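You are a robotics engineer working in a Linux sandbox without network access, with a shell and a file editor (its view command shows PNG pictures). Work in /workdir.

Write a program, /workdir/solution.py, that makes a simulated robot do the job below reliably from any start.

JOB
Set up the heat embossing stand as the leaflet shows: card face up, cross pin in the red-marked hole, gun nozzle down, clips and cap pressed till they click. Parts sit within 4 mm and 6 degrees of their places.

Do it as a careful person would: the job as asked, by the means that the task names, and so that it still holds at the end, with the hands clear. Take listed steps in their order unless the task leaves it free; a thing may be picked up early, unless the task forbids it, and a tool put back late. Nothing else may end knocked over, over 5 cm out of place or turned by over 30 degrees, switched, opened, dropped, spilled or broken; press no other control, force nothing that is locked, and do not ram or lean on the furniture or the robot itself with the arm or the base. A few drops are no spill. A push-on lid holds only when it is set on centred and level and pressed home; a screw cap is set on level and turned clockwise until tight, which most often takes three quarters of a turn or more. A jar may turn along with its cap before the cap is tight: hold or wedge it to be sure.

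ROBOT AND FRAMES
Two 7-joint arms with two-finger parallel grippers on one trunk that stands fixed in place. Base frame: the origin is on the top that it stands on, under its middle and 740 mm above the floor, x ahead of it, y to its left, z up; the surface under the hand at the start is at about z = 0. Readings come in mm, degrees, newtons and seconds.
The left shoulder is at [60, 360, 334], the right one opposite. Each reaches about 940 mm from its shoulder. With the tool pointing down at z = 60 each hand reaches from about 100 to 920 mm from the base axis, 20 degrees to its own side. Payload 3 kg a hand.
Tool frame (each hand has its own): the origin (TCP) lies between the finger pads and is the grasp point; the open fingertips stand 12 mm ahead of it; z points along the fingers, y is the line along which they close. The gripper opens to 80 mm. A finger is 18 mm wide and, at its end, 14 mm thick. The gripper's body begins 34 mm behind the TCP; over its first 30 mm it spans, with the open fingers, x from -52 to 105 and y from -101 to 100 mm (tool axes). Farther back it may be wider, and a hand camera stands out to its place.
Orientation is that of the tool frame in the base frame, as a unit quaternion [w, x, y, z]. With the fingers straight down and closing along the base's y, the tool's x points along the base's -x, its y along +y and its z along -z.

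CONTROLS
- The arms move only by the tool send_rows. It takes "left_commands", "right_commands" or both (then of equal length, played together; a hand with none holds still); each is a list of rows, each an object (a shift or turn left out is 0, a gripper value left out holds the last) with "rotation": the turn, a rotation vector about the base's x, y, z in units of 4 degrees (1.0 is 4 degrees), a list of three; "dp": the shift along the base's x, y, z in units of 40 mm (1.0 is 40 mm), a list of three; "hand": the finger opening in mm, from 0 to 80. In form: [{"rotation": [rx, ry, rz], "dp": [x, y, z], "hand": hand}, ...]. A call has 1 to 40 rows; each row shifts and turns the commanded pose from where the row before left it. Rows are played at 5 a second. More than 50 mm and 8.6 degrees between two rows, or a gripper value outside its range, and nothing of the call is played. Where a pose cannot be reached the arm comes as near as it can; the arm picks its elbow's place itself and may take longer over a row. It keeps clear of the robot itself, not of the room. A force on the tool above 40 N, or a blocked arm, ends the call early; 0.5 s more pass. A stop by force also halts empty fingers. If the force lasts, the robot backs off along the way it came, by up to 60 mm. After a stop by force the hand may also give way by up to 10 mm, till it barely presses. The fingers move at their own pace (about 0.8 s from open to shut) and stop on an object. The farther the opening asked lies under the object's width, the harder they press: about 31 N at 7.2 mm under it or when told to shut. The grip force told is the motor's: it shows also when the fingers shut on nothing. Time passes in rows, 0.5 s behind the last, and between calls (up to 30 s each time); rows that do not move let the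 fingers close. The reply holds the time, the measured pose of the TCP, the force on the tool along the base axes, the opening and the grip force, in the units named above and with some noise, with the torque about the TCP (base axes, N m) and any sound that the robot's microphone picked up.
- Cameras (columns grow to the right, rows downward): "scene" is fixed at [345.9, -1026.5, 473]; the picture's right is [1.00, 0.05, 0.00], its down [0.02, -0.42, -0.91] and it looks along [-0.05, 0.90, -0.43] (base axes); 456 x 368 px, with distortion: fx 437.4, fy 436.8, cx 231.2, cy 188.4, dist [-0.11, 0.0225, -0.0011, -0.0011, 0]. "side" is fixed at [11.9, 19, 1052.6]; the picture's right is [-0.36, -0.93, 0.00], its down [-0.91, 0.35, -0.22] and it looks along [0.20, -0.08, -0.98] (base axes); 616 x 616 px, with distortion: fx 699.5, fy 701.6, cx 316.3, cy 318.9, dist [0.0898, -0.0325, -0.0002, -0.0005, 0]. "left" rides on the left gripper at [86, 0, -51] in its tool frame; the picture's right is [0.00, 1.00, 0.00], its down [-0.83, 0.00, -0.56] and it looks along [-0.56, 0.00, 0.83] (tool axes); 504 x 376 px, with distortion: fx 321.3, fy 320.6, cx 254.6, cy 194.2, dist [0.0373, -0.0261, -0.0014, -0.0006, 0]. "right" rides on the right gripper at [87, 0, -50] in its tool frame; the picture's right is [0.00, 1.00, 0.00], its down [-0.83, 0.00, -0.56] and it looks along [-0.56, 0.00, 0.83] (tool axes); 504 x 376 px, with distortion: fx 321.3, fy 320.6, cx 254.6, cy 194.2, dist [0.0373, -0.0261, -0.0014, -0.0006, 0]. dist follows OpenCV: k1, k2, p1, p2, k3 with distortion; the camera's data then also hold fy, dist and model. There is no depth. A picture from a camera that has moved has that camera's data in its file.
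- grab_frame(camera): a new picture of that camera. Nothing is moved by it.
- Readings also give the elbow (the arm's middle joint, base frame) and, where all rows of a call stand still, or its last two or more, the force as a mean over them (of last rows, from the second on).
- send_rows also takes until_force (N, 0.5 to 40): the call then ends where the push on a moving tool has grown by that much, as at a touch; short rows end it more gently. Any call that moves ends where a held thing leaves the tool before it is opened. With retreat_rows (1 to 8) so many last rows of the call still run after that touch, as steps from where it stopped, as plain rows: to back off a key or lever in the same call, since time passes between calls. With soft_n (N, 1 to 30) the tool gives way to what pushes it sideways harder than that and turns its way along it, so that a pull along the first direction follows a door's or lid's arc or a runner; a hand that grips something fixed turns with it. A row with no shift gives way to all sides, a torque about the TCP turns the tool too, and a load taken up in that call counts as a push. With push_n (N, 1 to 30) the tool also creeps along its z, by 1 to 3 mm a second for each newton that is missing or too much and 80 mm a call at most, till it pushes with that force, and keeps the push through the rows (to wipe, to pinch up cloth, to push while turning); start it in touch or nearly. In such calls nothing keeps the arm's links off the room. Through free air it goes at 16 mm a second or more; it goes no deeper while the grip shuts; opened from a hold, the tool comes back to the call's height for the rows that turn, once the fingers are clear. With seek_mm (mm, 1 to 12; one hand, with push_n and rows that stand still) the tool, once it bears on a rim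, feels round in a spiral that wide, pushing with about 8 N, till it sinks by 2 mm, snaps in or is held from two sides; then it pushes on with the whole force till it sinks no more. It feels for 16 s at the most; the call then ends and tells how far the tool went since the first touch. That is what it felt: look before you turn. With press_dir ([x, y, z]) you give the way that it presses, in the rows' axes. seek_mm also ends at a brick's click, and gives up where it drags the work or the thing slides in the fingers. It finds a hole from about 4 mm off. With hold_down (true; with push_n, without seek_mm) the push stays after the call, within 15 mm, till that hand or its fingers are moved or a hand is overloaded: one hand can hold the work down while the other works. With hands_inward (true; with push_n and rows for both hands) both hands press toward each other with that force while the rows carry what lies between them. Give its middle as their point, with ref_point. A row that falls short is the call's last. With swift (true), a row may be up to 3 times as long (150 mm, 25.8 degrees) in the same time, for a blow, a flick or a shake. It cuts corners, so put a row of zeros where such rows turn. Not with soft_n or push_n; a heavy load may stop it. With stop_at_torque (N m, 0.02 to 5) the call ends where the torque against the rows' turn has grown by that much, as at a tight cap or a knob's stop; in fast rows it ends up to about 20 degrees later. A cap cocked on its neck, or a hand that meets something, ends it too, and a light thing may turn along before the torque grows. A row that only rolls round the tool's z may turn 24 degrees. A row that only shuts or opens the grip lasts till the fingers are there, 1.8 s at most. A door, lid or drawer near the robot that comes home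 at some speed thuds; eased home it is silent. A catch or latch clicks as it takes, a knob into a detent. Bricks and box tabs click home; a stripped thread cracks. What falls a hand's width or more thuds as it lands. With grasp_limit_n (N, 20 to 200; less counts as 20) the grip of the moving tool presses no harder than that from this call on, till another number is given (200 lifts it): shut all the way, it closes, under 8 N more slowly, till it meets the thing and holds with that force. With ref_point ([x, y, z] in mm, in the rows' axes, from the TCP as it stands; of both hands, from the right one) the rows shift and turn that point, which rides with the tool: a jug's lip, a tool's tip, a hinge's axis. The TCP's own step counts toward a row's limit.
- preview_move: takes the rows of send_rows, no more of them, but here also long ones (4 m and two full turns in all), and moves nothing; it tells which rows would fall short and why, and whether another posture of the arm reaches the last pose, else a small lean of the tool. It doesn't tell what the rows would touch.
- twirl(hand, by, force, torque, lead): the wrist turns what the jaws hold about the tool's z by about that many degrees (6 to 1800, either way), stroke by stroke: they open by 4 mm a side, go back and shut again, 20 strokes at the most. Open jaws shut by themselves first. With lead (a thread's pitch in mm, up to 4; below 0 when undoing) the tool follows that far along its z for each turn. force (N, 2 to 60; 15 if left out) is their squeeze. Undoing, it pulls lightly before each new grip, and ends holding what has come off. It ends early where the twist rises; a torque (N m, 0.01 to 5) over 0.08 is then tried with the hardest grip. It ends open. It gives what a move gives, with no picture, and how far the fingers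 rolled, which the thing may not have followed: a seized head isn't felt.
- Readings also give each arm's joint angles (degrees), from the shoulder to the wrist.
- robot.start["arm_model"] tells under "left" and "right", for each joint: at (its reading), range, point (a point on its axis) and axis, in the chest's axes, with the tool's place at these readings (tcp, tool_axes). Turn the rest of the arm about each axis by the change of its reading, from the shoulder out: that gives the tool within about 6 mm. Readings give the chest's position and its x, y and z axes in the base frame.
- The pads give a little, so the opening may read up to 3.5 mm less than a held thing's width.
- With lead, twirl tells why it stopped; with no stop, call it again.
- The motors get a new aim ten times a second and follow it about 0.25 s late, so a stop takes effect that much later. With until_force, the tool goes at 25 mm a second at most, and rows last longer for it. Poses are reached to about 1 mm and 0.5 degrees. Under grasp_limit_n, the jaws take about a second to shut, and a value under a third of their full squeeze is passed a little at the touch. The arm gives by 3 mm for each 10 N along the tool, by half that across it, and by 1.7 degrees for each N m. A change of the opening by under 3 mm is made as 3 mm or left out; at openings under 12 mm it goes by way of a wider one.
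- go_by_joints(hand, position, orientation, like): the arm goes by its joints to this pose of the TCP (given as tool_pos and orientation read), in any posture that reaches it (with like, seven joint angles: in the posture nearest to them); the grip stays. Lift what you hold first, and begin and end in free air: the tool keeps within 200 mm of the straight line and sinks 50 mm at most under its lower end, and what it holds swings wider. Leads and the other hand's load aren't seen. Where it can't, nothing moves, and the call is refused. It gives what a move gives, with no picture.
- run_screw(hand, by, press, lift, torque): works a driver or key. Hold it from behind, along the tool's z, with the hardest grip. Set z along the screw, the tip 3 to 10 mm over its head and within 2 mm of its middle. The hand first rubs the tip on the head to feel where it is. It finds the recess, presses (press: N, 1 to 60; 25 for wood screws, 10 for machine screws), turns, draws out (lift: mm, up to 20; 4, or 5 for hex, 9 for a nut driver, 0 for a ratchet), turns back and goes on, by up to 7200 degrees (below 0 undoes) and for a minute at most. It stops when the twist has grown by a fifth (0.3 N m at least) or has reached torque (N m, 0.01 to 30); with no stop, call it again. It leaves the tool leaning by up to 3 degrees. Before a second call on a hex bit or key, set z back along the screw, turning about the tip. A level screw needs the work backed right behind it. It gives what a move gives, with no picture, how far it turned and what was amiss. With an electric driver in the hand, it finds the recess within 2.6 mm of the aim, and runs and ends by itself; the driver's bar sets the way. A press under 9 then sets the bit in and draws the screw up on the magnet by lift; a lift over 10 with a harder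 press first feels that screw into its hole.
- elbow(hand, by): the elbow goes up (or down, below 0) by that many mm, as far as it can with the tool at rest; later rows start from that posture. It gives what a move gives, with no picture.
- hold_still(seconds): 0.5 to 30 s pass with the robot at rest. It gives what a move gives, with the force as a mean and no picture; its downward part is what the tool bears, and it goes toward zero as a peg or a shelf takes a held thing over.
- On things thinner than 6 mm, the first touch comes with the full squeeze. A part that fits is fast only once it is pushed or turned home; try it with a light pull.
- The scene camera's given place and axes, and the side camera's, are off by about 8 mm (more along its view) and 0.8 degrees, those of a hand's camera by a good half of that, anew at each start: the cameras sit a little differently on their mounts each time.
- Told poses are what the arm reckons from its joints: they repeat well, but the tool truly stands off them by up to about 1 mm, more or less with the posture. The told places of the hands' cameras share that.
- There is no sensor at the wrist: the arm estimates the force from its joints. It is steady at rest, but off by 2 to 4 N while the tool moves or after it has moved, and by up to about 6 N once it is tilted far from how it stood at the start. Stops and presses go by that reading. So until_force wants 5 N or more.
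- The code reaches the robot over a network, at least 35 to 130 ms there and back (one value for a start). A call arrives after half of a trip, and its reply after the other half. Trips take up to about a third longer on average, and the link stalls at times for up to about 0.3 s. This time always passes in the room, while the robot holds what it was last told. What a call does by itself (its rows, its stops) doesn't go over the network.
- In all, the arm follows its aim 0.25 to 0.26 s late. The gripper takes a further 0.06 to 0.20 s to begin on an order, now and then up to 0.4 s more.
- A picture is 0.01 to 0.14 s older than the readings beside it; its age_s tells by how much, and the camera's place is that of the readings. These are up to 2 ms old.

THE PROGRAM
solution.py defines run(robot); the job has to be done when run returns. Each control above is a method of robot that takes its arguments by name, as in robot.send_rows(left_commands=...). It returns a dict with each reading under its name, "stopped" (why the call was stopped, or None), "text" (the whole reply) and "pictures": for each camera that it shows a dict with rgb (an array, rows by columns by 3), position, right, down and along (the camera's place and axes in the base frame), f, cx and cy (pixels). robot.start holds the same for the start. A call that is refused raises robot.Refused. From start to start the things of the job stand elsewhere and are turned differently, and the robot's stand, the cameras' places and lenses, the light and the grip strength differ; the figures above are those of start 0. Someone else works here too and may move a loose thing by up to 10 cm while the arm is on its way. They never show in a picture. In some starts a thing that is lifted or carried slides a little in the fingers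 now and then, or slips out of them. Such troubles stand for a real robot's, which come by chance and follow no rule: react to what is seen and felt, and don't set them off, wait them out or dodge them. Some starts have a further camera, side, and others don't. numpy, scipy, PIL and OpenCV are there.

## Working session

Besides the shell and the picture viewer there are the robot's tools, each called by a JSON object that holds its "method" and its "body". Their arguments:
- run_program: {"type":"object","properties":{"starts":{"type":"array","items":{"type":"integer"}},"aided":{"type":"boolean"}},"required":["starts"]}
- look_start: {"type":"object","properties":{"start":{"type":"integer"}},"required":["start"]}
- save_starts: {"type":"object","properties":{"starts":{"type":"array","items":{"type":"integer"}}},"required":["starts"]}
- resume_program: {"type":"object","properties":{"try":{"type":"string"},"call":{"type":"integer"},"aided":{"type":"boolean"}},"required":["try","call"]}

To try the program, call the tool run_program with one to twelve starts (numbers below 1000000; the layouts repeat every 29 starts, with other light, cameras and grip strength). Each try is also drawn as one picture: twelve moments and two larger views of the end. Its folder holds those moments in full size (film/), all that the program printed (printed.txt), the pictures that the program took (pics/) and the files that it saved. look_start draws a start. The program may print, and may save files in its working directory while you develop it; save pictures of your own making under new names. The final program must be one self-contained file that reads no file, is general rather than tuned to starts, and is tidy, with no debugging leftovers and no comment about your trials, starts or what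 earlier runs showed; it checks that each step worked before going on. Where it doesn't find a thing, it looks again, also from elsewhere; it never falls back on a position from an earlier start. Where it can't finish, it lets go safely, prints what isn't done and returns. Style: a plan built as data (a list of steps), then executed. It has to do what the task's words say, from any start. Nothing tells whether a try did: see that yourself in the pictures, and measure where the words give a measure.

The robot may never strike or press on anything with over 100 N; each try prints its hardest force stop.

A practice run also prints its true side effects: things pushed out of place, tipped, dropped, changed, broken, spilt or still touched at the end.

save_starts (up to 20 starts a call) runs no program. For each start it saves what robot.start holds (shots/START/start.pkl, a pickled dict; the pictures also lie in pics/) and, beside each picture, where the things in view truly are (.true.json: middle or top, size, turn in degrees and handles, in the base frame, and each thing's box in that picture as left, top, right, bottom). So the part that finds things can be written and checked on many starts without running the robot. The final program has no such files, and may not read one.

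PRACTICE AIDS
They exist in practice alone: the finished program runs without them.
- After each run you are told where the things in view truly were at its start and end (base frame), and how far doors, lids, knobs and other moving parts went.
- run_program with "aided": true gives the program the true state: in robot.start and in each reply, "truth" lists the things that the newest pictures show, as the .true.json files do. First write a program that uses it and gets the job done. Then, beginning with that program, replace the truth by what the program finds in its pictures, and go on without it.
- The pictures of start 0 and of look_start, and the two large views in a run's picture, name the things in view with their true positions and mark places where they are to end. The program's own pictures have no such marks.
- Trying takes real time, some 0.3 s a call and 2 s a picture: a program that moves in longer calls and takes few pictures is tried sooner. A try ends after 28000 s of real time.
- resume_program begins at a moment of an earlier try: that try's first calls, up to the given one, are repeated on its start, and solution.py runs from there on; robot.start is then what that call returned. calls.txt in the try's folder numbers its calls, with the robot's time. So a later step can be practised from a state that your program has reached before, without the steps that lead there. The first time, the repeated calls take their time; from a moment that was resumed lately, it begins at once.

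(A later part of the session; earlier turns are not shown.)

```bash
cd /workdir; wc -l src/*.py; cat src/f_scene.py
```

```text
  312 src/a_geometry.py
  190 src/b_shapes.py
  302 src/c_vision.py
  214 src/d_finding.py
  228 src/e_arm.py
  199 src/f_scene.py
  223 src/g_planning.py
  351 src/h_skills.py
  109 src/i_plan.py
 2128 total
# ---------------------------------------------------------------- what is known of the worktop

STEADY = 0.05


@dataclass(eq=False)
class Part:
    """A thing of the kit, where it is (if lost: where it was last), and the pictures taken since it came there.

    Its aim is the place that it has been sent to; that becomes its place once it is seen there.
    """
    name: str
    kind: Kind
    body: Body = None
    views: list = field(default_factory=list)
    in_hand: np.ndarray = None
    aim: "Place" = None
    place: "Place" = None
    lost: bool = True
    clicked: bool = False
    sag: float = 0


def redness(points, views, body):
    """How much redder than green these points of a body show; unseen ones count as faintly red."""
    points = carry(body.pose, points)
    seen = [lookup(view.image, view.project(points)[0][None])[0, view.sees(points, body)] for view in views]
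    red, green, _ = np.vstack(seen + [[135, 100, 100]]).sum(0)
    return np.log(red / green)


def card_facing(body, views):
    """The card's pose with its copper hexagon toward its -y."""
    half = patch(range(-18, 19), range(-28, -9), [3])
    return max((Body(CARD, body.pose @ turn(spin * Z)) for spin in (0, 180)), key=lambda b: redness(half, views, b))


def red_band(body, views, height):
    return redness(patch([-10], range(-7, 8), np.arange(-2, 3) + height), views, body)


def column_facing(body, views):
    """The column's pose with its red band toward its -x."""
    return max((Body(COLUMN, body.pose @ turn(spin * Z)) for spin in (0, 90, 180, 270)),
               key=lambda b: max(red_band(b, views, height) for height in HOLES))


class Scene:
    """Both arms, the parts, and all else that is in the way."""

    def __init__(self, robot):
        self.arms = [Arm(robot, name) for name in SIDES]
        self.parts = {name: Part(name, kind) for key, kind in KINDS.items()
                      for name in (["first clip", "second clip"] if key == "clip" else [key])}
        self.base = Part("base", None)
        self.board, self.base_height, self.fixtures, self.walls = None, None, [TABLE], list(WALLS)

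    def floors(self, part):
        """The level things that this part may rest on."""
        return [self.board, self.base.body] + [each.body for each in self.parts.values()
                                               if each.place and each.kind.shape in (TILE, CARD) and each is not part]

    def loose(self, part):
        """The other parts that lie about."""
        return [each for each in self.parts.values() if not (each.lost or each.place or each is part)]

    def others(self, part=None):
        """The things other than this part that are known to be on the worktop."""
        return [each.body for each in (self.base, *self.parts.values()) if not each.lost and each is not part]

    def things(self, part=None):
        """All on the worktop that this part and the hands must keep off, lost parts at their last places too."""
        return self.fixtures + [each.body for each in (self.base, *self.parts.values())
                                if each.body and each is not part]

    def surroundings(self, part=None):
        return self.walls + self.things(part)

    def obstacles(self, part=None):
        return TRUNK + self.surroundings(part)

    def without(self, parts):
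        scene = copy(self)
        scene.parts = {name: each for name, each in self.parts.items() if each not in parts}
        return scene

    def find_stand(self, views):
        """Find the board, the base and the leaflet, and calibrate the cameras on the base."""
        yaws = np.arange(-10, 10.1, 1)
        self.board = likely_places(BOARD, 0, yaws, views)[0]
        guesses = likely_places(BASE, 0, np.arange(0, 360, 3), views, floors=[self.board])
        base = calibrate(best([measure(guess, [0], views, [self.board], [], 8) for guess in guesses])[0], views)
        if agreement(base, views) < 0.25:
            raise Trouble("the base was not found")
        self.base.body, self.base.lost, self.base_height = base, False, base.pose[2, 3]
        self.board = fit(self.board, views, (8, 8, 0.01, 0.01, 0.01, 2), [base])
        foot = likely_places(LEAFLET_FOOT, 0, yaws, views)[0]
        self.fixtures.append(self.board)
        self.walls.append(Body(LEAFLET, foot.pose @ turn(-LEAFLET_SLOPE * Y)))

    def find_at_start(self, part, views):
        """Find a part as it is laid out, and note the rest that it lies on."""
        if part.kind.rest is BLOCK:
            corners = self.board.points[:, :2]
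            body, score = search(Shape(COLUMN.prisms + BLOCK.prisms), [0], views, [self.board], self.others(part),
                                 (corners.min(0) + 20, corners.max(0) - 20))
            self.note(part, body, score, views)
        if not part.body:
            self.find(part, views, part.kind.leans)
        if part.body and part.kind.rest:
            pose = part.body.pose
            ahead = pose[:3, 0] if pose[2, 2] > 0.7 else pose[:3, 2]
            self.fixtures.append(Body(part.kind.rest, frame(
                turn(np.degrees(np.arctan2(ahead[1], ahead[0])) * Z)[:3, :3], [*pose[:2, 3], BOARD.bounds[1][2]])))

    def find(self, part, views, leans, region=WORKTOP, guesses=()):
        others = self.others(part) + self.walls + TRUNK
        self.note(part, *search(part.kind.shape, leans, views, self.floors(part), others, region, guesses), views)

    def note(self, part, body, score, views):
        """Take a match for the part if it is good enough."""
        facing = {CARD: card_facing, COLUMN: column_facing}.get(part.kind.shape, lambda body, views: body)
        if score > FOUND:
            part.body, part.views, part.lost = facing(body, views), list(views), False

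    def refine(self, part, view):
        """Measure a resting part anew with a closer view; tell whether it is there."""
        others = self.others(part)
        for views in (part.views + [view], [view]):
            body, _ = measure_widely(part.body, part.kind.lies, views, self.floors(part), others)
            if agreement(body, [view], others) > FOUND:
                part.body, part.views = body, views
                return True
        return False

    def missing(self, view, besides):
        """The other loose parts that this view should show well and does not."""
        found = []
        for part in self.loose(besides):
            if distance(part.body.middle, view.eye) < 300:
                others, points = self.others(part), part.body.points
                if view.sees(points, None, others).mean() > 0.7:
                    if agreement(fit(part.body, [view], [4] * 6, others, 4), [view], others) < FOUND / 2:
                        found.append(part)
        return found

    def confirm(self, part, views):
        """Measure a part that was set down, and tell whether it shows; it has stayed put unless the views differ."""
        others = self.others(part)
        stayed = fit(part.body, views, (1.5, 1.5, 1, 2, 2, 2), others, 3)
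        found = [(stayed, agreement(stayed, views, others))]
        for slide in (0, -7, 7):
            guess = part.body.moved(shift(slide * part.body.pose[:3, 2]))
            moved, _ = measure(guess, part.kind.lies, views, self.floors(part), others, 7)
            found.append((moved, 0.85 * agreement(moved, views, others)))
            if best(found)[1] > CLEAR:
                break
        body, score = best(found)
        if score > CONFIRMED:
            part.body, part.views = body, list(views)
        return score > CONFIRMED

    def displace(self, part, body):
        """Give a part a new pose; what is placed on it goes along."""
        motion, part.body = body.pose @ inverse(part.body.pose), body
        for guest in self.parts.values():
            if guest.place and guest.place.host is part:
                self.displace(guest, guest.body.moved(motion))

    def take_up_play(self, part, views):
        """Measure how a placed part sits within its play, and how far it sags toward the holder's ring."""
        kind, others = part.kind, self.others(part)
        seats = {sag: Body(kind.shape, part.place.goal @ turn(-sag * Y, 15 * Z)) for sag in kind.sags}
        fits = {sag: fit(seat, views, kind.play, others, 2, pivot=seat.pose[:3, 3]) for sag, seat in seats.items()}
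        scores = {sag: agreement(fits[sag], views, others, 25) - STEADY * abs(sag - part.sag) for sag in fits}
        if max(scores.values()) > 0.25:
            part.sag = max(scores, key=scores.get)
            self.displace(part, fits[part.sag])

    def track(self, views):
        """Measure the stand again, so that it is known as these views show it."""
        base = self.base.body.moved(shift((self.base_height - self.base.body.pose[2, 3]) * Z))
        self.displace(self.base, fit(base, views, (1, 1, 0.7, 0.05, 0.05, 0.7), self.others(self.base), 3))
        for part in (self.parts["column"], self.parts["holder"]):
            if part.place:
                self.take_up_play(part, views)

    def follow_load(self, arm):
        arm.load.body = Body(arm.load.kind.shape, arm.pose @ arm.load.in_hand)

    def measure_load(self, arm, view):
        """Measure how the part sits in the fingers, where it may have slid; tell how well it shows."""
        self.follow_load(arm)
        part = arm.load
        part.body = measure_held(part.body, arm.pose, view, self.others(part))
        part.in_hand = inverse(arm.pose) @ part.body.pose
        return agreement(part.body, [view], self.others(part))
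```

```bash
cd /workdir; cat runs/057_start171/log.txt | cut -c1-220 | sed -n 150,260p; cat src/h_skills.py
```

```text
[404 547] leg column right [440. 135. 145.] tilt 0 cam 1 -> [428. -15. 158.] tilt 0 cam -180 0.1s
[410 555] shut 20.1 [44. 27. 8. 110. -5. 43. -125.] [538. 0. 44. -129.]
[414 562] load column e[-0.4 -0.2 -0.6] lean 0.6/0 yaw 0.5/91 0.80
[414 562] track base e[-0.5 0.1 -1.6] lean 0.0/0 yaw 0.2/-90 0.56 |
[418 567] settle [0.3 0.1 -0.3] [53. 4. -10. 136. 1. 39. 43.] [420. 0. 40. 43.]
[419 572] short 0.8
[423 576] track base e[-0.5 -0. -1.5] lean 0.0/0 yaw 0.3/-90 0.53 |
[423 576] confirm ok column e[-0.4 0.4 -0.9] lean 0.8/0 yaw -0.3/90 0.73
[423 576] leg pin left [354. -259. 27.] tilt 5 cam 89 -> [445. 265. 27.] tilt 10 cam 90 STAGE 2.3s
[426 583] joints right [35. -13. -31. 111. -7. 81. 5.] -> [-0. -11. 0. 111. -0. 80. 0.] 1.9 s [560. -360. 470.]
[431 590] elbow left [247. 147. 497.] -> [199. 123. 511.] [57. 43. 10. 97. -17. 40. -14.] tool moved 0.9
[433 591] refine pin e[0.3 -0.8 -0. ] lean 90.0/91 0.59 13
[433 591] leg pin left [354. -259. 27.] tilt 5 cam 89 -> [445. 265. 27.] tilt 10 cam 90 STAGE 2.3s
[439 600] shut 16.5 [57. 48. 9. 94. -18. 36. -14.] [596. 5. 36. -23.]
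[443 606] load pin e[-0.4 -1.4 -1. ] lean 93.1/92 0.67
[448 612] settle [0.2 -0.2 -0.2] [17. 17. -3. 149. 16. 24. -91.] [350. 7. 24. -83.]
[449 614] short -1.2
[453 618] track base e[-0.5 -0. -1.1] lean 0.0/0 yaw 0.3/-90 0.00 | column e[-0.8 0.5 -0.8] lean 0.0/0 yaw 0.0/90 0.00 |
[453 618] confirm ok pin e[-0.1 -0.8 -0.1] lean 90.0/91 0.66
[453 618] leg pin left [447. 262. 25.] tilt 26 cam 90 -> [427. -43. 117.] tilt 26 cam 90 0.5s
[459 622] refine pin e[-0.2 -0.6 -0.1] lean 90.0/91 0.69 2
[459 622] leg pin left [447. 262. 25.] tilt 26 cam 90 -> [427. -43. 117.] tilt 26 cam 90 0.5s
[465 630] shut 16.5 [43. 23. -22. 146. -36. 28. -34.] [363. 31. 31. -45.]
[469 635] load pin e[0. -0.7 -0.7] lean 89.7/91 0.75
[469 635] track base e[-0.4 -0.6 -1.4] lean 0.0/0 yaw 0.1/-90 0.72 | column e[-0.7 -0.3 -1. ] lean 0.0/0 yaw -0.0/90 0.84 |
[472 639] settle [0.1 0.2 0.3] [60. 36. -5. 98. -12. 69. -28.] [589. 15. 70. -28.]
[473 646] short -2.1
[475 647] load pin e[-0.7 -0.2 -0.9] lean 90.3/92 0.74
[479 651] track base e[-0.1 -0.7 -1.6] lean 0.0/0 yaw 0.1/-90 0.66 | column e[-0.8 -0.1 -1.3] lean 0.0/0 yaw 0.1/90 0.74 |
[479 651] confirm ok pin e[-0.7 0. -1. ] lean 90.5/93 0.82
[479 651] leg holder right [369. 170. 24.] tilt 15 cam -2 -> [396. -15. 126.] tilt 15 cam 0 0.1s
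[482 657] joints left [34. -13. -30. 111. -7. 81. 5.] -> [0. -11. 0. 111. -0. 80. 0.] 1.8 s [560. 360. 470.]
[487 664] elbow right [221. -176. 551.] -> [186. -157. 557.] [57. 32. 5. 117. -34. 28. -87.] tool moved 0.6
[489 665] refine holder e[-0. -0. -0.] lean 0.0/0 yaw -2.3/-92 0.58 1
[489 665] leg holder right [371. 170. 24.] tilt 15 cam -2 -> [396. -15. 126.] tilt 15 cam 0 0.1s
[496 673] shut 13.5 [57. 39. 2. 113. -38. 25. -85.] [517. 19. 22. -104.]
[500 677] load holder e[-0.2 0.6 -1.5] lean 0.4/0 yaw -0.2/-90 0.64
[500 677] track base e[0.1 0.5 -1.6] lean 0.0/0 yaw 0.2/-90 0.58 | column e[-0.1 0.7 -1.3] lean 0.0/0 yaw 0.2/90 0.75 |
[501 679] settle [-0.2 -0.1 -0.3] [39. -2. 8. 146. -24. 28. -113.] [364. 15. 28. -123.]
[502 687] short -0.8
[506 691] track base e[0.2 0.7 -1.6] lean 0.0/0 yaw 0.1/-90 0.56 | column e[0.1 0.3 -1.3] lean 0.0/1 yaw 0.1/90 0.62 |
[506 691] confirm ok holder e[0.4 -0.5 -1.1] lean 1.9/2 yaw -0.1/-90 0.73
[506 691] leg cap right [205. 140. 23.] tilt 0 cam -60 -> [427. -15. 186.] tilt 0 cam -140 0.8s
[512 697] refine cap e[-0.3 -1.2 -0. ] lean 0.0/0 0.48 13
[512 697] leg cap right [205. 140. 23.] tilt 0 cam -60 -> [427. -15. 186.] tilt 0 cam -140 0.8s
[518 704] shut 27.1 [64. 30. 8. 131. -13. 19. -36.] [442. 0. 19. -46.]
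[522 709] load cap e[-0.1 0.3 -1.3] lean 0.3/0 0.66
[522 709] track base e[0.4 0.6 -1.2] lean 0.0/0 yaw -0.2/-90 0.47 | holder e[0.1 -0.5 -0.7] lean 1.8/2 yaw 0.2/-90 0.58 | column e[0.5 0.8 -0.9] lean 0.6/1 yaw -0.3/90 0.51 |
[527 715] settle [0.2 0.4 0.3] [41. 3. 2. 136. -1. 41. 4.] [422. 1. 42. 4.]
[528 717] feel touch [0.4 0.3 2.9] F [0.6, -0.2, 2.2] gap 26.7
[528 717] short 0.9
[533 722] send_rows heard = snap -0.7 21.7
[538 727] track base e[0.6 0.5 -1.1] lean 0.0/0 yaw -0.1/-90 0.41 | holder e[0.9 0. 0.5] lean 1.6/3 yaw 0.7/-90 0.42 | column e[1.7 0.7 -0.8] lean 0.6/2 yaw -0.3/90 0.12 |
[538 727] confirm ok cap e[0.3 0.7 -1.7] lean 1.0/2 0.84
[538 727] leg gun right [446. -321. 32.] tilt 5 cam -90 -> [346. -14. 184.] tilt 87 cam -123 1.0s
[544 733] refine gun e[-0.4 -0.5 -0. ] lean 90.0/90 0.48 13
[544 733] leg gun right [446. -321. 32.] tilt 5 cam -90 -> [346. -14. 184.] tilt 87 cam -123 1.0s
[551 741] shut 45.9 [17. 18. -5. 154. 42. 10. -119.] [312. 8. 7. -92.]
[555 747] load gun e[-0.4 -0.1 -0.8] lean 4.7/5 0.52
[555 747] track base e[0.6 0.5 -1.1] lean 0.0/0 yaw -0.1/-90 0.00 | holder e[0.9 0. 0.5] lean 1.6/3 yaw 0.7/-90 0.00 | column e[1.7 0.7 -0.8] lean 0.6/2 yaw -0.3/90 0.00 |
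[556 748] settle [0.2 -0. 0.1] [45. 36. 31. 105. -53. 129. -15.] [562. 42. 120. -15.]
[557 754] feel touch [-0.1 0.1 1.9] F [0.5, 0.5, 2.3] gap 45.9
[557 754] short 0.9
[562 761] track base e[1. 0.2 -1. ] lean 0.0/0 yaw 0.0/-90 0.50 | holder e[0.6 -0. -0.5] lean 2.8/4 yaw 0.6/-90 0.54 | column e[2. 0.5 -0.7] lean 0.6/2 yaw -0.1/90 0.16 |
[562 761] confirm ok gun e[0. -0.1 -2.1] lean 3.3/4 0.78
[562 761] inspect
[578 784] track base e[1. 0.5 -1.3] lean 0.0/0 yaw -0.2/-90 0.52 | holder e[0.4 -0.1 -0.3] lean 2.9/4 yaw 0.0/-90 0.59 | column e[2.3 0.1 -1. ] lean 0.6/2 yaw -0.1/90 0.45 |
[578 784] confirm ok gun e[-0. -0.1 -0.8] lean 3.6/4 0.59
[578 784] confirm ok holder e[-0.4 -0.2 -0.2] lean 3.3/4 yaw 0.1/-90 0.64
[578 784] confirm ok card e[2.4 -0.4 -0.9] lean 1.0/0 yaw 0.7/-90 0.68
[578 784] confirm ok tile e[1.1 -0.2 -0.5] lean 0.5/0 yaw 179.5/90 0.67
[578 784] confirm ok column e[2.5 -0.4 -0.9] lean 1.3/2 yaw 0.1/90 0.49
[578 784] confirm ok pin e[0.4 -0.3 -0.7] lean 90.7/90 0.77
[578 784] confirm ok first clip e[0.5 0.5 -1. ] lean 0.0/0 0.75
[578 784] confirm ok second clip e[0.1 -0.4 -0.2] lean 0.1/0 0.70
[578 784] confirm ok gold pot e[-0.1 -0.1 -0.9] lean 0.5/0 0.70
[578 784] confirm ok copper pot e[0.5 -0.1 -0.1] lean 0.7/0 0.74
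[578 784] confirm ok silver pot e[1.4 -0. -0.5] lean 2.4/0 0.74
[578 784] confirm ok cap e[0.6 -0.1 -0.9] lean 0.9/2 0.77
[578 784] PRINT The stand is set up.
[580 795] cpu 139 MB 259 elbow [396. 397. -434.]
# ---------------------------------------------------------------- getting about and looking

OVERVIEW = {"left": [(400, 290, 20), (400, 60, 20), (240, 100, 34), (260, 300, 34)],
            "right": [(400, -400, 20), (400, -170, 20), (240, -70, 34), (260, -270, 34)]}
NOOKS = np.array([(20, -150, 20), (20, 150, 20)])


def go(scene, arm, pose, opening=None):
    """Bring a hand and its load to a pose by the first route that the arm can follow."""
    load = (arm.load, arm.load.in_hand) if arm.load else ()
    for path in routes(scene, arm, arm.pose, pose, max(arm.gap, opening or 0), *load):
        if arm.reaches(path, scene.surroundings(arm.load)):
            arm.follow(path, opening)
            return arm.raise_elbow()
    raise Trouble(f"the {arm.name} hand has no free path")


def park(scene, arm):
    if not near(arm.pose, arm.parking, 30, 20):
        go(scene, arm, arm.parking)
        arm.untwist()


def make_way(scene, arm):
    for other in scene.arms:
        if other is not arm:
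            park(scene, other)


def travel(scene, arm, pose, opening=None):
    """Go to a pose with the other arm out of the way."""
    make_way(scene, arm)
    go(scene, arm, pose, opening)


def look_from(scene, arm, pose):
    travel(scene, arm, pose, 80)
    return arm.look()


def overview(scene):
    """Pictures of the whole worktop from above."""
    return [look_from(scene, arm, arm.aimed([x, y, 400], 0, tilt, 0))
            for arm in scene.arms for x, y, tilt in OVERVIEW[arm.name]]


def look_round(scene, point, length=260, count=2):
    """Pictures of a point from well different sides."""
    ways = list(itertools.product(range(0, 360, 30), (5, 20, 35)))
    tools = np.array([[arm.aimed(point, heading, tilt, length) for heading, tilt in ways] for arm in scene.arms])
    costs = np.array([awkwardness(arm.side, poses) + 0.5 * near(arm.pose, arm.parking, 30, 20)
                      + np.where(room(poses, *hand_points(80), scene.obstacles()).min(1) > 18, 0, np.inf)
                      for arm, poses in zip(scene.arms, tools)])
    rays = (tools @ CAMERA)[..., :3, 2]
    views = []
    while len(views) < count and np.isfinite(costs.min()):
        index = np.unravel_index(np.argmin(costs), costs.shape)
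        costs[index] = np.inf
        with suppress(Trouble):
            views.append(look_from(scene, scene.arms[index[0]], tools[index]))
            costs += 3 * np.exp(-np.square(angle(rays, rays[index]) / 25))
    return views


def survey(scene):
    """Calibrate the hand cameras and find everything."""
    views = overview(scene)
    for arm in scene.arms:
        own = [view for view in views if view.mount is arm.mount]
        find_cast(own)
        find_fingers(finger_view(own))
    middle = likely_places(BASE, 0, np.arange(0, 360, 4), views)[0].middle
    for arm in scene.arms[::-1]:
        views += [look_from(scene, arm, arm.aimed(middle, heading * arm.side, tilt, 330))
                  for heading, tilt in ((-50, 10), (50, 20))]
    scene.find_stand(views)
    for part in scene.parts.values():
        scene.find_at_start(part, views)
    for part in scene.parts.values():
        if part.lost:
            with suppress(Trouble):
                relocate(scene, part)
    return views


def inspect(scene):
    """Look the stand over from three sides; a part that has left its place counts as loose again."""
    views = look_round(scene, scene.base.body.middle + 50 * Z, 340, 3)
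    scene.track(views)
    for part in [part for part in scene.parts.values() if part.place]:
        if not (scene.confirm(part, views) and part.place.holds(part)):
            with suppress(Trouble):
                look_closer(scene, part)
            if part.lost or not part.place.holds(part, grace=0.8):
                print(f"The {part.name} has left its place.")
                part.place = None


def relocate(scene, part):
    """Look for a part round the point where it was last and on its way into its place; then everywhere."""
    def look_near(spot, guesses=()):
        views = look_round(scene, spot, 340, 3)
        scene.track(views)
        scene.find(part, views, part.kind.lies, (spot[:2] - 160, spot[:2] + 160), guesses)

    part.lost, aim = True, part.aim
    guesses = [Body(part.kind.shape, shift(-depth * aim.direction) @ aim.goal)
               for depth in range(0, aim.travel, 14)] if aim else []
    if part.body:
        look_near(part.body.middle, guesses + [part.body])
    if part.lost:
        scene.find(part, overview(scene), part.kind.lies, WORKTOP, guesses)
    for spot in NOOKS:
        if part.lost:
            look_near(spot)
    if part.lost:
        raise Trouble(f"the {part.name} was not found")


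# ---------------------------------------------------------------- taking and placing

NUDGES = np.array([(0, 0), (0, 0), (0, 1), (0, -1), (1, 0), (-1, 0), (0, 2), (0, -2),
                   (1, 1), (-1, -1), (1, -1), (-1, 1)])


def opening_for(leg):
    return min(80, leg.grip.width + 30)


def feasible(scene, part, leg):
    """Whether the arm can go through with a leg; the end that it cannot reach is shunned from now on."""
    arm, before = leg.arm, backed(leg.taking, STAND_OFF)
    hover = shift(-leg.place.travel * leg.place.direction) @ leg.leaving
    make_way(scene, arm)
    path = []
    for ways, ends in ((routes(scene, arm, arm.pose, before, opening_for(leg)), [leg.taking]),
                       (routes(scene, arm, leg.taking, hover, leg.grip.width, part, leg.grip.in_hand),
                        [leg.leaving, backed(leg.leaving, STAND_OFF)])):
        longer = (path + way + through([way[-1], *ends]) for way in ways)
        path = next((each for each in longer if arm.reaches(each, scene.surroundings(part))), None)
        if not path:
            arm.shunned.append(ends[0])
            return False
    return True


def make_room(scene, part, place):
    """Move aside one of the fewest parts that keep the hands from this one; a pot may even leave its ring for it."""
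    points = np.vstack([part.body.points, carry(place.goal, part.kind.shape.skin[0])])
    gaps = {other: other.body.gap(points).min() for other in scene.parts.values()
            if not (other.lost or other is part) and (not other.place or other.kind.shape in POTS.values())}
    blockers = sorted((other for other in gaps if gaps[other] < 100), key=lambda other: (not other.place, -gaps[other]))
    if blockers and best_leg(scene.without(blockers), part, place):
        for other in blockers:
            fewer = [each for each in blockers if each is not other]
            if fewer and best_leg(scene.without(fewer), part, place):
                blockers = fewer
        for other in blockers[::-1]:
            for spot in free_places(scene, other):
                leg = best_leg(scene, other, spot)
                if leg and leg.place is spot:
                    print(f"Moving the {other.name} aside to get at the {part.name}.")
                    return move(scene, other, spot)
    raise Trouble(f"no grip on the {part.name} leaves the hand enough room")


def approach(scene, part, place):
    """Plan a leg and look at the part from just before the grip, till plan and picture agree."""
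    looked, looks, doubted = None, 0, []
    for _ in range(24):
        leg = best_leg(scene, part, place, 0.7 * looks)
        if not leg:
            make_room(scene, part, place)
            looked = None
            continue
        arm, before = leg.arm, backed(leg.taking, STAND_OFF)
        if not feasible(scene, part, leg):
            continue
        if looked is arm and near(arm.pose, before, 12, 12):
            return leg
        travel(scene, arm, before, opening_for(leg))
        looked, looks, view = arm, looks + 1, arm.look()
        if not scene.refine(part, view):
            part.lost = True
            raise Trouble(f"the {part.name} is not where it was")
        for other in scene.missing(view, part):
            if other not in doubted:
                print(f"The {other.name} seems to have been moved.")
                looked, doubted = None, doubted + [other]
                relocate(scene, other)
    raise Trouble(f"no arm reaches the {part.name} and its place")


def take(part, leg):
    """Grip a part; at a thin one the fingertips dig on till they are below it or touch what it lies on."""
    arm, kind, width = leg.arm, part.kind, leg.grip.width
    opening, aim = min(80, width + PLAY_TO_TAKE), backed(leg.taking, -kind.dig)
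    arm.follow(line(arm.pose, backed(leg.taking, STAND_OFF)) * 2, opening)
    for rest, step in ((5, 5), (0, 2), (0, 2)):
        if not near(arm.pose, aim, 0.7, 0.7):
            arm.feel(backed(aim, rest), step)
    if not near(arm.pose, leg.taking, 2 + kind.dig, 2):
        raise Trouble(f"the hand touched something on its way to the {part.name}")
    arm.shut(kind.squeeze)
    for _ in range(3):
        if kind.dig and arm.gap > width + 0.4:
            arm.open(opening)
            arm.send(arm.rows([backed(arm.pose, 0.9)]) + [{}])
            arm.shut(kind.squeeze)
    if not width - 4 < arm.gap < width + 2.5:
        raise Trouble(f"the fingers shut to {arm.gap:.0f} mm, which does not fit the {part.name}")
    held = inverse(arm.pose) @ leg.taking
    centred = shift(-held[1, 3] * Y) @ turn(swing(held[:3, 1], Y), held[:3, 3]) @ held
    arm.load, arm.span = part, width
    part.in_hand, part.views, part.place, part.clicked = centred @ leg.grip.in_hand, [], None, False


def feel_home(arm, home, place):
    """Go on toward the tool's pose at the place while there is headway; tell how far short it ends."""
    direction, before = place.direction, np.inf
    across = unit(np.cross(direction, [0.9, 0.1, 0.1]))
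    for _ in range(10):
        left = (home[:3, 3] - arm.pose[:3, 3]) @ direction
        arm.feel(shift((left + place.beyond) * direction) @ arm.pose, force=7 if np.isinf(before) else 10)
        short = (home[:3, 3] - arm.pose[:3, 3]) @ direction
        if short < place.slack or short > before - 1:
            break
        before = short
        arm.wiggle(np.c_[across, np.cross(direction, across), direction])
    return short


def put(scene, part, leg):
    """Bring the part to its place and feel it home, with small nudges while it is held up short."""
    arm, place, clicks = leg.arm, leg.place, leg.arm.clicks
    spin = inverse(place.goal) @ leg.leaving @ leg.grip.in_hand
    tip = np.ptp(part.kind.shape.bounds, axis=0) / 2 * place.way

    def tool_at(depth, nudge=(0, 0)):
        return shift(depth * place.direction) @ place.goal @ shift([*nudge, 0]) @ spin @ inverse(part.in_hand)

    def draw_back():
        depth = (arm.pose[:3, 3] - tool_at(0)[:3, 3]) @ place.direction
        arm.follow(line(arm.pose, shift(-(depth + place.travel) * place.direction) @ arm.pose, 8))

    scene.follow_load(arm)
    if place.on_way(part):
        if place.bears:
            feel_home(arm, tool_at(0), place)
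            return let_go(scene, arm)
        draw_back()
    travel(scene, arm, tool_at(-place.travel))
    for nudge in NUDGES * place.stride:
        view = arm.look()
        scene.measure_load(arm, view)
        if place.host:
            scene.track([view])
        if not near(tool_at(0), leg.leaving, 40, 30) or strikes(tool_at(0), scene.obstacles(part)):
            raise Trouble(f"the {part.name} has slid too far in the fingers")
        arm.settle(tool_at(-place.travel, nudge), carry(part.in_hand, part.kind.shape.middle + tip))
        short = feel_home(arm, tool_at(0, nudge), place)
        if short < place.slack or not place.host:
            break
        draw_back()
    else:
        raise Trouble(f"the {part.name} is held up {short:.0f} mm short of its place")
    if place.bears and not (scene.measure_load(arm, arm.look()) > FOUND and place.on_way(part)):
        arm.follow(line(arm.pose, shift(-place.travel * place.direction) @ arm.pose, 8))
        raise Trouble(f"the {part.name} has turned in the fingers instead of going in")
    if place.preload:
        arm.send(arm.rows(line(arm.pose, tool_at(place.preload - max(short - 1, 0), nudge), 1.5)) + [{}])
    if place.clicks and arm.clicks == clicks:
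        arm.press(place.direction)
    part.clicked = arm.clicks > clicks
    let_go(scene, arm)


def let_go(scene, arm):
    """Open the fingers a little and draw them off."""
    if arm.load:
        scene.follow_load(arm)
    arm.open(arm.gap + PLAY_TO_LEAVE + 1)
    arm.follow(line(arm.pose, backed(arm.pose, STAND_OFF), 10))


def set_aside(scene, part, leg):
    """Set a part down as it now sits in the fingers: on a free spot, where it was taken, or on whatever is below."""
    arm, grip = leg.arm, Grip(inverse(part.in_hand), leg.grip.width, 0)
    index, ways = (scene.arms.index(arm), 0), {}
    for spot in free_places(scene, part) + [resting_place(leg.taking @ leg.grip.in_hand)]:
        costs, tools = stances(scene, part, [grip], spot.goal, PLAY_TO_LEAVE, spot.travel * Z)
        ways[replace(leg, leaving=tools[index], grip=grip, place=spot)] = costs[index]
    for way in sorted(ways, key=ways.get)[:4]:
        if arm.load and np.isfinite(ways[way]):
            with suppress(Trouble):
                return put(scene, part, way)
    if arm.load:
        arm.feel(shift(-arm.pose[2, 3] * Z) @ arm.pose)
    let_go(scene, arm)


def move(scene, part, place):
    """Carry a part one leg toward its place and look where it has come to rest."""
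    leg = approach(scene, part, place)
    try:
        take(part, leg)
        put(scene, part, leg)
    except Trouble:
        leg.arm.shunned += [leg.taking, leg.leaving]
        if leg.arm.load:
            set_aside(scene, part, leg)
        else:
            let_go(scene, leg.arm)
        raise
    check(scene, part, leg.place, leg.arm.look())


def check(scene, part, place, view):
    """Measure a part that has been set down; if it does not show in its place, look from other sides too."""
    scene.track([view])
    if not (scene.confirm(part, [view]) and (place.holds(part) or not place.host)):
        look_closer(scene, part)


def look_closer(scene, part):
    """Measure a part together with the stand from close by; search for it if it does not show there."""
    views = look_round(scene, part.body.middle, 240 + part.kind.shape.radius / 2)
    scene.track(views)
    if not scene.confirm(part, views):
        relocate(scene, part)


def press_home(scene, part, place):
    """Press on top of a part with the shut fingers."""
    top = part.kind.shape.bounds[1][2] + FINGERTIP
    tools = np.array([part.body.pose @ shift(top * Z) @ turn(heading * Z) @ DOWN for heading in ROUND])
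    costs = np.array([awkwardness(arm.side, tools) for arm in scene.arms]) + crowding(tools, 0, scene.obstacles(part))
    if np.isinf(costs.min()):
        raise Trouble(f"there is no room to press the {part.name}")
    index = np.unravel_index(np.argmin(costs), costs.shape)
    arm, tool = scene.arms[index[0]], tools[index[1]]
    travel(scene, arm, backed(tool, STAND_OFF))
    arm.shut()
    arm.feel(backed(tool, -4), 3)
    clicks = arm.clicks
    for step in (1.0, 2.5, 4.0):
        if arm.clicks == clicks:
            arm.press(place.direction, step)
    part.clicked = arm.clicks > clicks
    arm.follow(line(arm.pose, backed(tool, STAND_OFF), 10), 50)
    check(scene, part, place, arm.look())
```

```bash
cd /workdir; cat src/i_plan.py; cat src/b_shapes.py
```

```text
# ---------------------------------------------------------------- the job

TRIES = 8


@dataclass
class Step:
    text: str
    part: Part
    place: Place


def ring_colours(base, views):
    """The powder that belongs in each ring."""
    band = tube(37.5, 21.8, 21.8).outline(0, 4)[0]

    def share(ring, powder):
        points = carry(base.pose, band + [*ring, 0])
        return sum(paint_share(view, points, np.full(len(points), powder)) @ view.sees(points) for view in views)

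    return max(itertools.permutations(POWDERS), key=lambda order: sum(map(share, RINGS, order)))


def hanging(hole):
    """The gun's pose on the base once its weight has taken up the play of column, holder and ring."""
    column = shift([*SOCKET, PLATE]) @ turn(-1.8 * Y, 15 * Z)
    holder = column @ shift((hole + 2.5) * Z) @ turn(-1.8 * Y, 16 * Z)
    return holder @ shift([0.8 - HOLDER_REACH, 0, 15.8]) @ turn(-1.1 * Y) @ shift(-44 * Z)


def make_plan(scene, views):
    """The steps of the leaflet, in its order."""
    parts, base = scene.parts, scene.base
    column, holder = parts["column"], parts["holder"]
    if column.lost:
        raise Trouble("the column was not found")
    hole = max(HOLES, key=lambda height: red_band(column.body, column.views, height))
    return [
        Step("lay the tile in its seat", parts["tile"], Place(base, shift([*SEAT, PLATE]), 12)),
        Step("lay the card face up on the tile", parts["card"], Place(base, shift([*SEAT, PLATE + 8]), 12, slack=5.5)),
        *(Step(f"press the {name} on its stud", parts[name], Place(base, shift([*stud, 25]), 13, clicks=True, slack=5))
          for name, stud in zip(("first clip", "second clip"), STUDS)),
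        *(Step(f"stand the {powder} pot in its ring", parts[powder + " pot"], Place(base, shift([*ring, PLATE]), 14))
          for powder, ring in zip(ring_colours(base.body, views), RINGS)),
        Step("stand the column in its socket", column, Place(base, shift([*SOCKET, PLATE]), 35, leeway=(6, 3.5))),
        Step("push the pin through the red-marked hole", parts["pin"],
             Place(column, shift([0, -33, hole]) @ turn(-90 * X), 62, (0, 0, 1), bears=True, beyond=0.6, stride=2,
                   leeway=(8, 2.6))),
        Step("lower the holder down the column onto the pin", holder,
             Place(column, shift([0, 0, hole + 2.5]), 72, leeway=(6, 4))),
        Step("press the cap on the column", parts["cap"],
             Place(column, shift([0, 0, 150]), 14, clicks=True, slack=5, leeway=(6, 3.5))),
        Step("hang the gun nozzle down in the holder's ring", parts["gun"],
             Place(base, hanging(hole), 52, slack=10, beyond=1, preload=3, leeway=(7, 5)))]


def perform(scene, step):
    """Work on a step till a picture shows the part in its place and, where it should, it has clicked."""
    part, place = step.part, step.place
    part.aim, doubtful = place, False
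    for _ in range(TRIES):
        try:
            if part.lost:
                relocate(scene, part)
            elif doubtful:
                look_closer(scene, part)
            doubtful = False
            if not place.holds(part):
                move(scene, part, place)
            elif place.clicks and not part.clicked:
                press_home(scene, part, place)
            if place.holds(part) and (part.clicked or not place.clicks):
                part.place = place
        except Trouble as trouble:
            print(f"Trying again, as {trouble}.")
            doubtful = True
        if part.place:
            if part.kind.play:
                scene.take_up_play(part, part.views)
            return
    raise Trouble(f"the {part.name} could not be brought to its place")


def execute(scene, plan):
    """Do the steps in their order, look the result over, and redo what has come undone."""
    for _ in range(2 * len(plan)):
        if all(step.part.place for step in plan):
            inspect(scene)
        undone = [step for step in plan if not step.part.place]
        if not undone:
            return
        perform(scene, undone[0])
    raise Trouble("parts keep leaving their places")


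def run(robot):
    scene, plan = Scene(robot), []
    try:
        plan = make_plan(scene, survey(scene))
        execute(scene, plan)
        print("The stand is set up.")
    except Trouble as trouble:
        print(f"Stopping, as {trouble}.")
        print("Not done:", "; ".join(step.text for step in plan if not step.part.place) or "everything")
    for arm in scene.arms:
        try:
            park(scene, arm)
        except Trouble as trouble:
            print(f"Not parked, as {trouble}.")
# ---------------------------------------------------------------- the kit

PLATE = 14
RINGS = [(-50, -86), (0, -86), (50, -86)]
SEAT = (-28, 35)
STUDS = [(-28, -18), (-28, 88)]
SOCKET = (48, 35)
HOLES = [62, 87, 112]
POWDERS = ["gold", "copper", "silver"]
HOLDER_REACH = 76

BASE = Shape(
    [box(149.6, 229.2, 0, PLATE, "slate", bevel=0.8),
     box(32.6, 32.6, PLATE, 43, "slate", at=SOCKET, bore=20.8, edges="top side")]
    + [tube(42, PLATE, 21.8, at=ring, bore=33) for ring in RINGS]
    + [prism for stud in STUDS for prism in (
        box(39.7, 15.7, PLATE, 19, at=stud, edges="top"),
        tube(16, 19, 25, at=stud, edges="top"),
        tube(5.8, 25, 32, at=stud, edges="top"))]
    + [box(3, 12, PLATE, 17, at=(SEAT[0] + x, SEAT[1] + y), edges="top")
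       for x in (-30.6, 30.6) for y in (-36, 36)])
TILE = Shape([box(56, 88, 0, 8, "white", bevel=0.8)])
CARD = Shape([box(54, 80, 0, 3, "black")], [hexagon((0, y, 3), radius) for y in (-9, 9) for radius in (15.75, 17.05)])
CLIP = Shape([tube(34.2, 0, 3, "red", bevel=0.6), tube(18, 3, 18, "red", bevel=2.2, edges="top side")])
POTS = {powder: Shape([tube(32, 0, 27, powder, bevel=1.2, edges="foot side"),
                       tube(34.2, 27, 37.4, "white", bevel=0.8),
                       tube(26.8, 37, 37.6, powder, edges="top")]) for powder in POWDERS}
COLUMN = Shape([box(19.8, 19.8, 0, 150, "steel"), tube(8, 150, 157.6, "steel", edges="top side")])
PIN = Shape([tube(18, 0, 16, "orange", bevel=0.95), tube(5.6, 16, 53, "steel", edges="side"),
             tube(5.6, 53, 56, top=2, edges="top")])
HOLDER = Shape([box(30.5, 30.5, 0, 32, "black", bore=20.6),
                box(36, 13.5, 0, 15.8, "black", at=(-32.5, 0), edges="top foot"),
                tube(54, 0, 15.8, "black", at=(-HOLDER_REACH, 0), bore=37.8)])
CAP = Shape([tube(28, 0, 8, "black", bevel=1.2, edges="foot"), tube(28, 2, 16, "black", bevel=3, edges="top side")])
GUN = Shape([tube(19, 0, 26, "steel", top=33.5, edges="foot side"),
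             tube(37, 26, 44, "teal", edges="foot side"), tube(46, 44, 150, "teal"),
             tube(46, 150, 190, "black", bevel=7, edges="top side")])
BOARD = Shape([box(330, 780, 0, 9, "purple", edges="top")])
LEAFLET_FOOT = Shape([box(15, 420, 0, 1, "wood", at=(-7.5, 0)), box(15, 420, 0, 1, "white", at=(7.5, 0))])
LEAFLET = Shape([box(315, 440, -60, 4, at=(150, 0))])
LEAFLET_SLOPE = 61

BLOCK = Shape([box(37, 37, 0, 22, "wood", bore=22)])
CHOCKS = Shape([box(6, 28, 0, 3, at=(11, 0)), box(10, 22, 0, 6.5, at=(44, 0))])
RAILS = Shape([box(150, 56, 0, 7, at=(115, 0))])
RIBS = Shape([box(46, 72, 0, 6)])

# ---------------------------------------------------------------- how the parts are gripped

DOWN = turn(180 * Y)
ROUND = range(0, 360, 10)


@dataclass(eq=False)
class Grip:
    """A tool pose in a part's frame, the part's width between the fingers there, and what it costs."""
    pose: np.ndarray
    width: float
    cost: float

    @cached_property
    def in_hand(self):
        return inverse(self.pose)


def across(width, points, tilts, backs=(0,), headings=(0,), cost=0):
    """Grips that close across a part's z, tilted from it and drawn back; earlier entries of a list are better."""
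    return [Grip(shift(point) @ turn(heading * Z) @ turn(tilt * Y) @ DOWN @ shift(-back * Z), width,
                 cost + 0.25 * first + 0.3 * second + 0.015 * abs(abs(tilt) - tilts[0]))
            for first, point in enumerate(points) for second, back in enumerate(backs)
            for tilt in tilts for heading in headings]


def end_to_end(length, backs=(0,)):
    """Grips that close on the two ends of a round part."""
    return [Grip(shift(length / 2 * Z) @ turn(roll * X) @ shift(-back * Z), length, 1 + 0.3 * rank)
            for rank, back in enumerate(backs) for roll in (90, -90)]


def both_ways(*tilts):
    return [sign * tilt for tilt in tilts for sign in (1, -1)[:1 + (tilt != 0)]]


def on_axis(*heights):
    return [(0, 0, height) for height in heights]


@dataclass(eq=False)
class Kind:
    """A sort of part.

    It is laid out at one of its leans, perhaps on a rest, and looks the same after any of its spins.
    Dropped, it may also lie at one of its falls; let go at one of its tips, it settles upright.
    Its spare grips get it out of tight spots. In the stand it may have play and sag.
    """
    shape: Shape
    leans: tuple
    grips: list
    spares: list = ()
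    spins: tuple = (0,)
    falls: tuple = ()
    tips: tuple = ()
    squeeze: float = 200
    dig: float = 0
    rest: Shape = None
    play: tuple = None
    sags: tuple = (0,)

    @property
    def lies(self):
        return self.leans + self.falls


SQUARE = range(0, 360, 90)
SIDEWAYS = both_ways(90, 78, 102, 66, 114, 54, 126)
KINDS = {
    "gun": Kind(
        GUN, (90,), across(46, on_axis(105, 115, 95), both_ways(*range(90, 54, -5)), (0, 3)),
        across(46, on_axis(80, 135, 60, 160), SIDEWAYS, (0, 6)), ROUND, rest=RAILS),
    "holder": Kind(
        HOLDER, (0,), [grip for heading, cost in ((180, 0), (0, 2)) for grip in across(
            13.5, [(-31, 0, z) for z in (15, 17, 19)], both_ways(*range(0, 46, 5)), (0,), (heading,), cost)],
        across(30.5, on_axis(28, 35), both_ways(0, 15, 30, 45), (0,), SQUARE)
        + across(54, [(-HOLDER_REACH, 0, z) for z in (16, 20)], both_ways(0, 20, 40), (0,), range(0, 360, 20)),
        play=(0.5, 0.5, 0.5, 0.7, 1.5, 2)),
    "card": Kind(
        CARD, (0,), [grip for tilt, back in ((0, 0), (12, 1.7), (24, 2.8)) for grip in across(
            54, [(0, y, 13.1) for y in both_ways(0, 12, 23, 33)], both_ways(tilt), (back,), (90, 270), tilt / 25)],
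        squeeze=20, dig=2.6, rest=RIBS),
    "tile": Kind(
        TILE, (0,), across(56, [(0, y, 13.7) for y in both_ways(0, 10, 18, 27, 34)], both_ways(*range(0, 49, 8)),
                           (0, 1, 2, 3.5), (90, 270)), spins=(0, 180)),
    "column": Kind(
        COLUMN, (0, 90), across(20, on_axis(136), both_ways(*range(0, 91, 10)), (0,), SQUARE),
        across(20, on_axis(136, 110, 80, 50, 20), SIDEWAYS + both_ways(44), (4, 7), SQUARE),
        rest=BLOCK, play=(0.6, 0.6, 0.01, 0.01, 0.01, 1.5), sags=(0, 0.6, 1.2, 1.8, 2.4)),
    "pin": Kind(
        PIN, (90,), across(18, on_axis(8, 6), [130, 137, 123, 116, 90, -90], (5, 6.5, 8, 9.5)),
        across(18, on_axis(8, 3, 13), SIDEWAYS, (7, 10)) + across(5.6, on_axis(27, 37, 47), SIDEWAYS, (4, 6), cost=1)
        + end_to_end(56, (4, 6)), range(0, 360, 5), (0,), rest=CHOCKS),
    "clip": Kind(
        CLIP, (0,), across(18, on_axis(17, 19, 21), both_ways(*range(0, 61, 10))),
        across(18, on_axis(15, 13), both_ways(*range(0, 70, 4)), (5, 8))
        + across(34, on_axis(1.5), both_ways(*range(60, 181, 10)), (2, 6), cost=1), ROUND, (120, 180), (30, 48)),
    **{powder + " pot": Kind(
        POTS[powder], (0, 88), across(34, on_axis(31), both_ways(*range(0, 85, 6))),
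        across(32, on_axis(14, 7), SIDEWAYS + both_ways(138, 150), (0, 6)) + end_to_end(37.6, (0, 8)),
        ROUND, (180,)) for powder in POWDERS},
    "cap": Kind(
        CAP, (0,), across(28, on_axis(14.5, 16.5, 18.5), both_ways(*range(0, 61, 10))),
        across(28, on_axis(10, 13), both_ways(*range(0, 70, 4)), (6, 9))
        + across(28, on_axis(5), both_ways(*range(70, 181, 10)), (3, 7)), ROUND, (90, 180), (30,))}

# ---------------------------------------------------------------- the robot and its room

SIDES = {"left": 1, "right": -1}
SHOULDER = np.array([60, 360, 334])
PARKED_JOINTS = [0, 0, 0, 100, 0, 80, 0]
CAMERA = shift([86, 0, -50]) @ turn(-34.2 * Y) @ turn(90 * Z)
FINGERTIP = 12
FOREARM = np.array([145, 110, 80, 60])
PAD_CORNER = np.array([9.0, 9.35, 10.0])


def fingers(gap):
    """Both fingers in the tool frame."""
    return Shape([box(length, width, low, high, at=(0, side * (gap / 2 + out)))
                  for side in (1, -1) for length, width, out, low, high in (
                      (18, 14, 7, -7, FINGERTIP), (19, 13, 13.5, -20, -7), (21, 16, 18, -36, -20))])


PALM = Shape([box(48, 204, -60, -35), box(66, 204, -110, -60), box(28, 34, -86, -46, at=(-39, 0)),
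              box(38, 28, -88, -48, at=(89, 0)), box(40, 20, -115, -74, at=(52, 0))])
WRIST = tube(110, -270, -110)
TABLE, *WALLS = [Body(Shape([prism]), np.eye(4)) for prism in (
    box(3000, 3000, -500, 0), box(1000, 3000, 0, 1000, at=(1245, 0)), box(3000, 1000, 0, 1000, at=(0, 1095)))]
TRUNK = [Body(Shape([prism]), np.eye(4)) for prism in (
    tube(108, 0, 76), box(164, 62, 76, 102, at=(-9, 0)), box(122, 52, 102, 1000, at=(-50, 0)),
    *(tube(204, 0, 420, at=SHOULDER[:2] * [1, side]) for side in SIDES.values()))]


@cache
def hand_points(gap):
    """Points on the hand in the tool frame, and the room that each one needs."""
    tips = np.vstack([points for prism in fingers(gap).prisms for points in (prism.skin(7), prism.corners)])
    palm = np.vstack([prism.skin(14) for prism in PALM.prisms])
    palm, wrist = palm[(palm[:, 2] > -90) & (PALM.gap(palm) > -1)], WRIST.skin(30)
    return (np.vstack([tips, palm, wrist]),
            np.r_[np.interp(tips[:, 2], (-20, FINGERTIP), (3, 1)), [6] * len(palm), [12] * len(wrist)])
```

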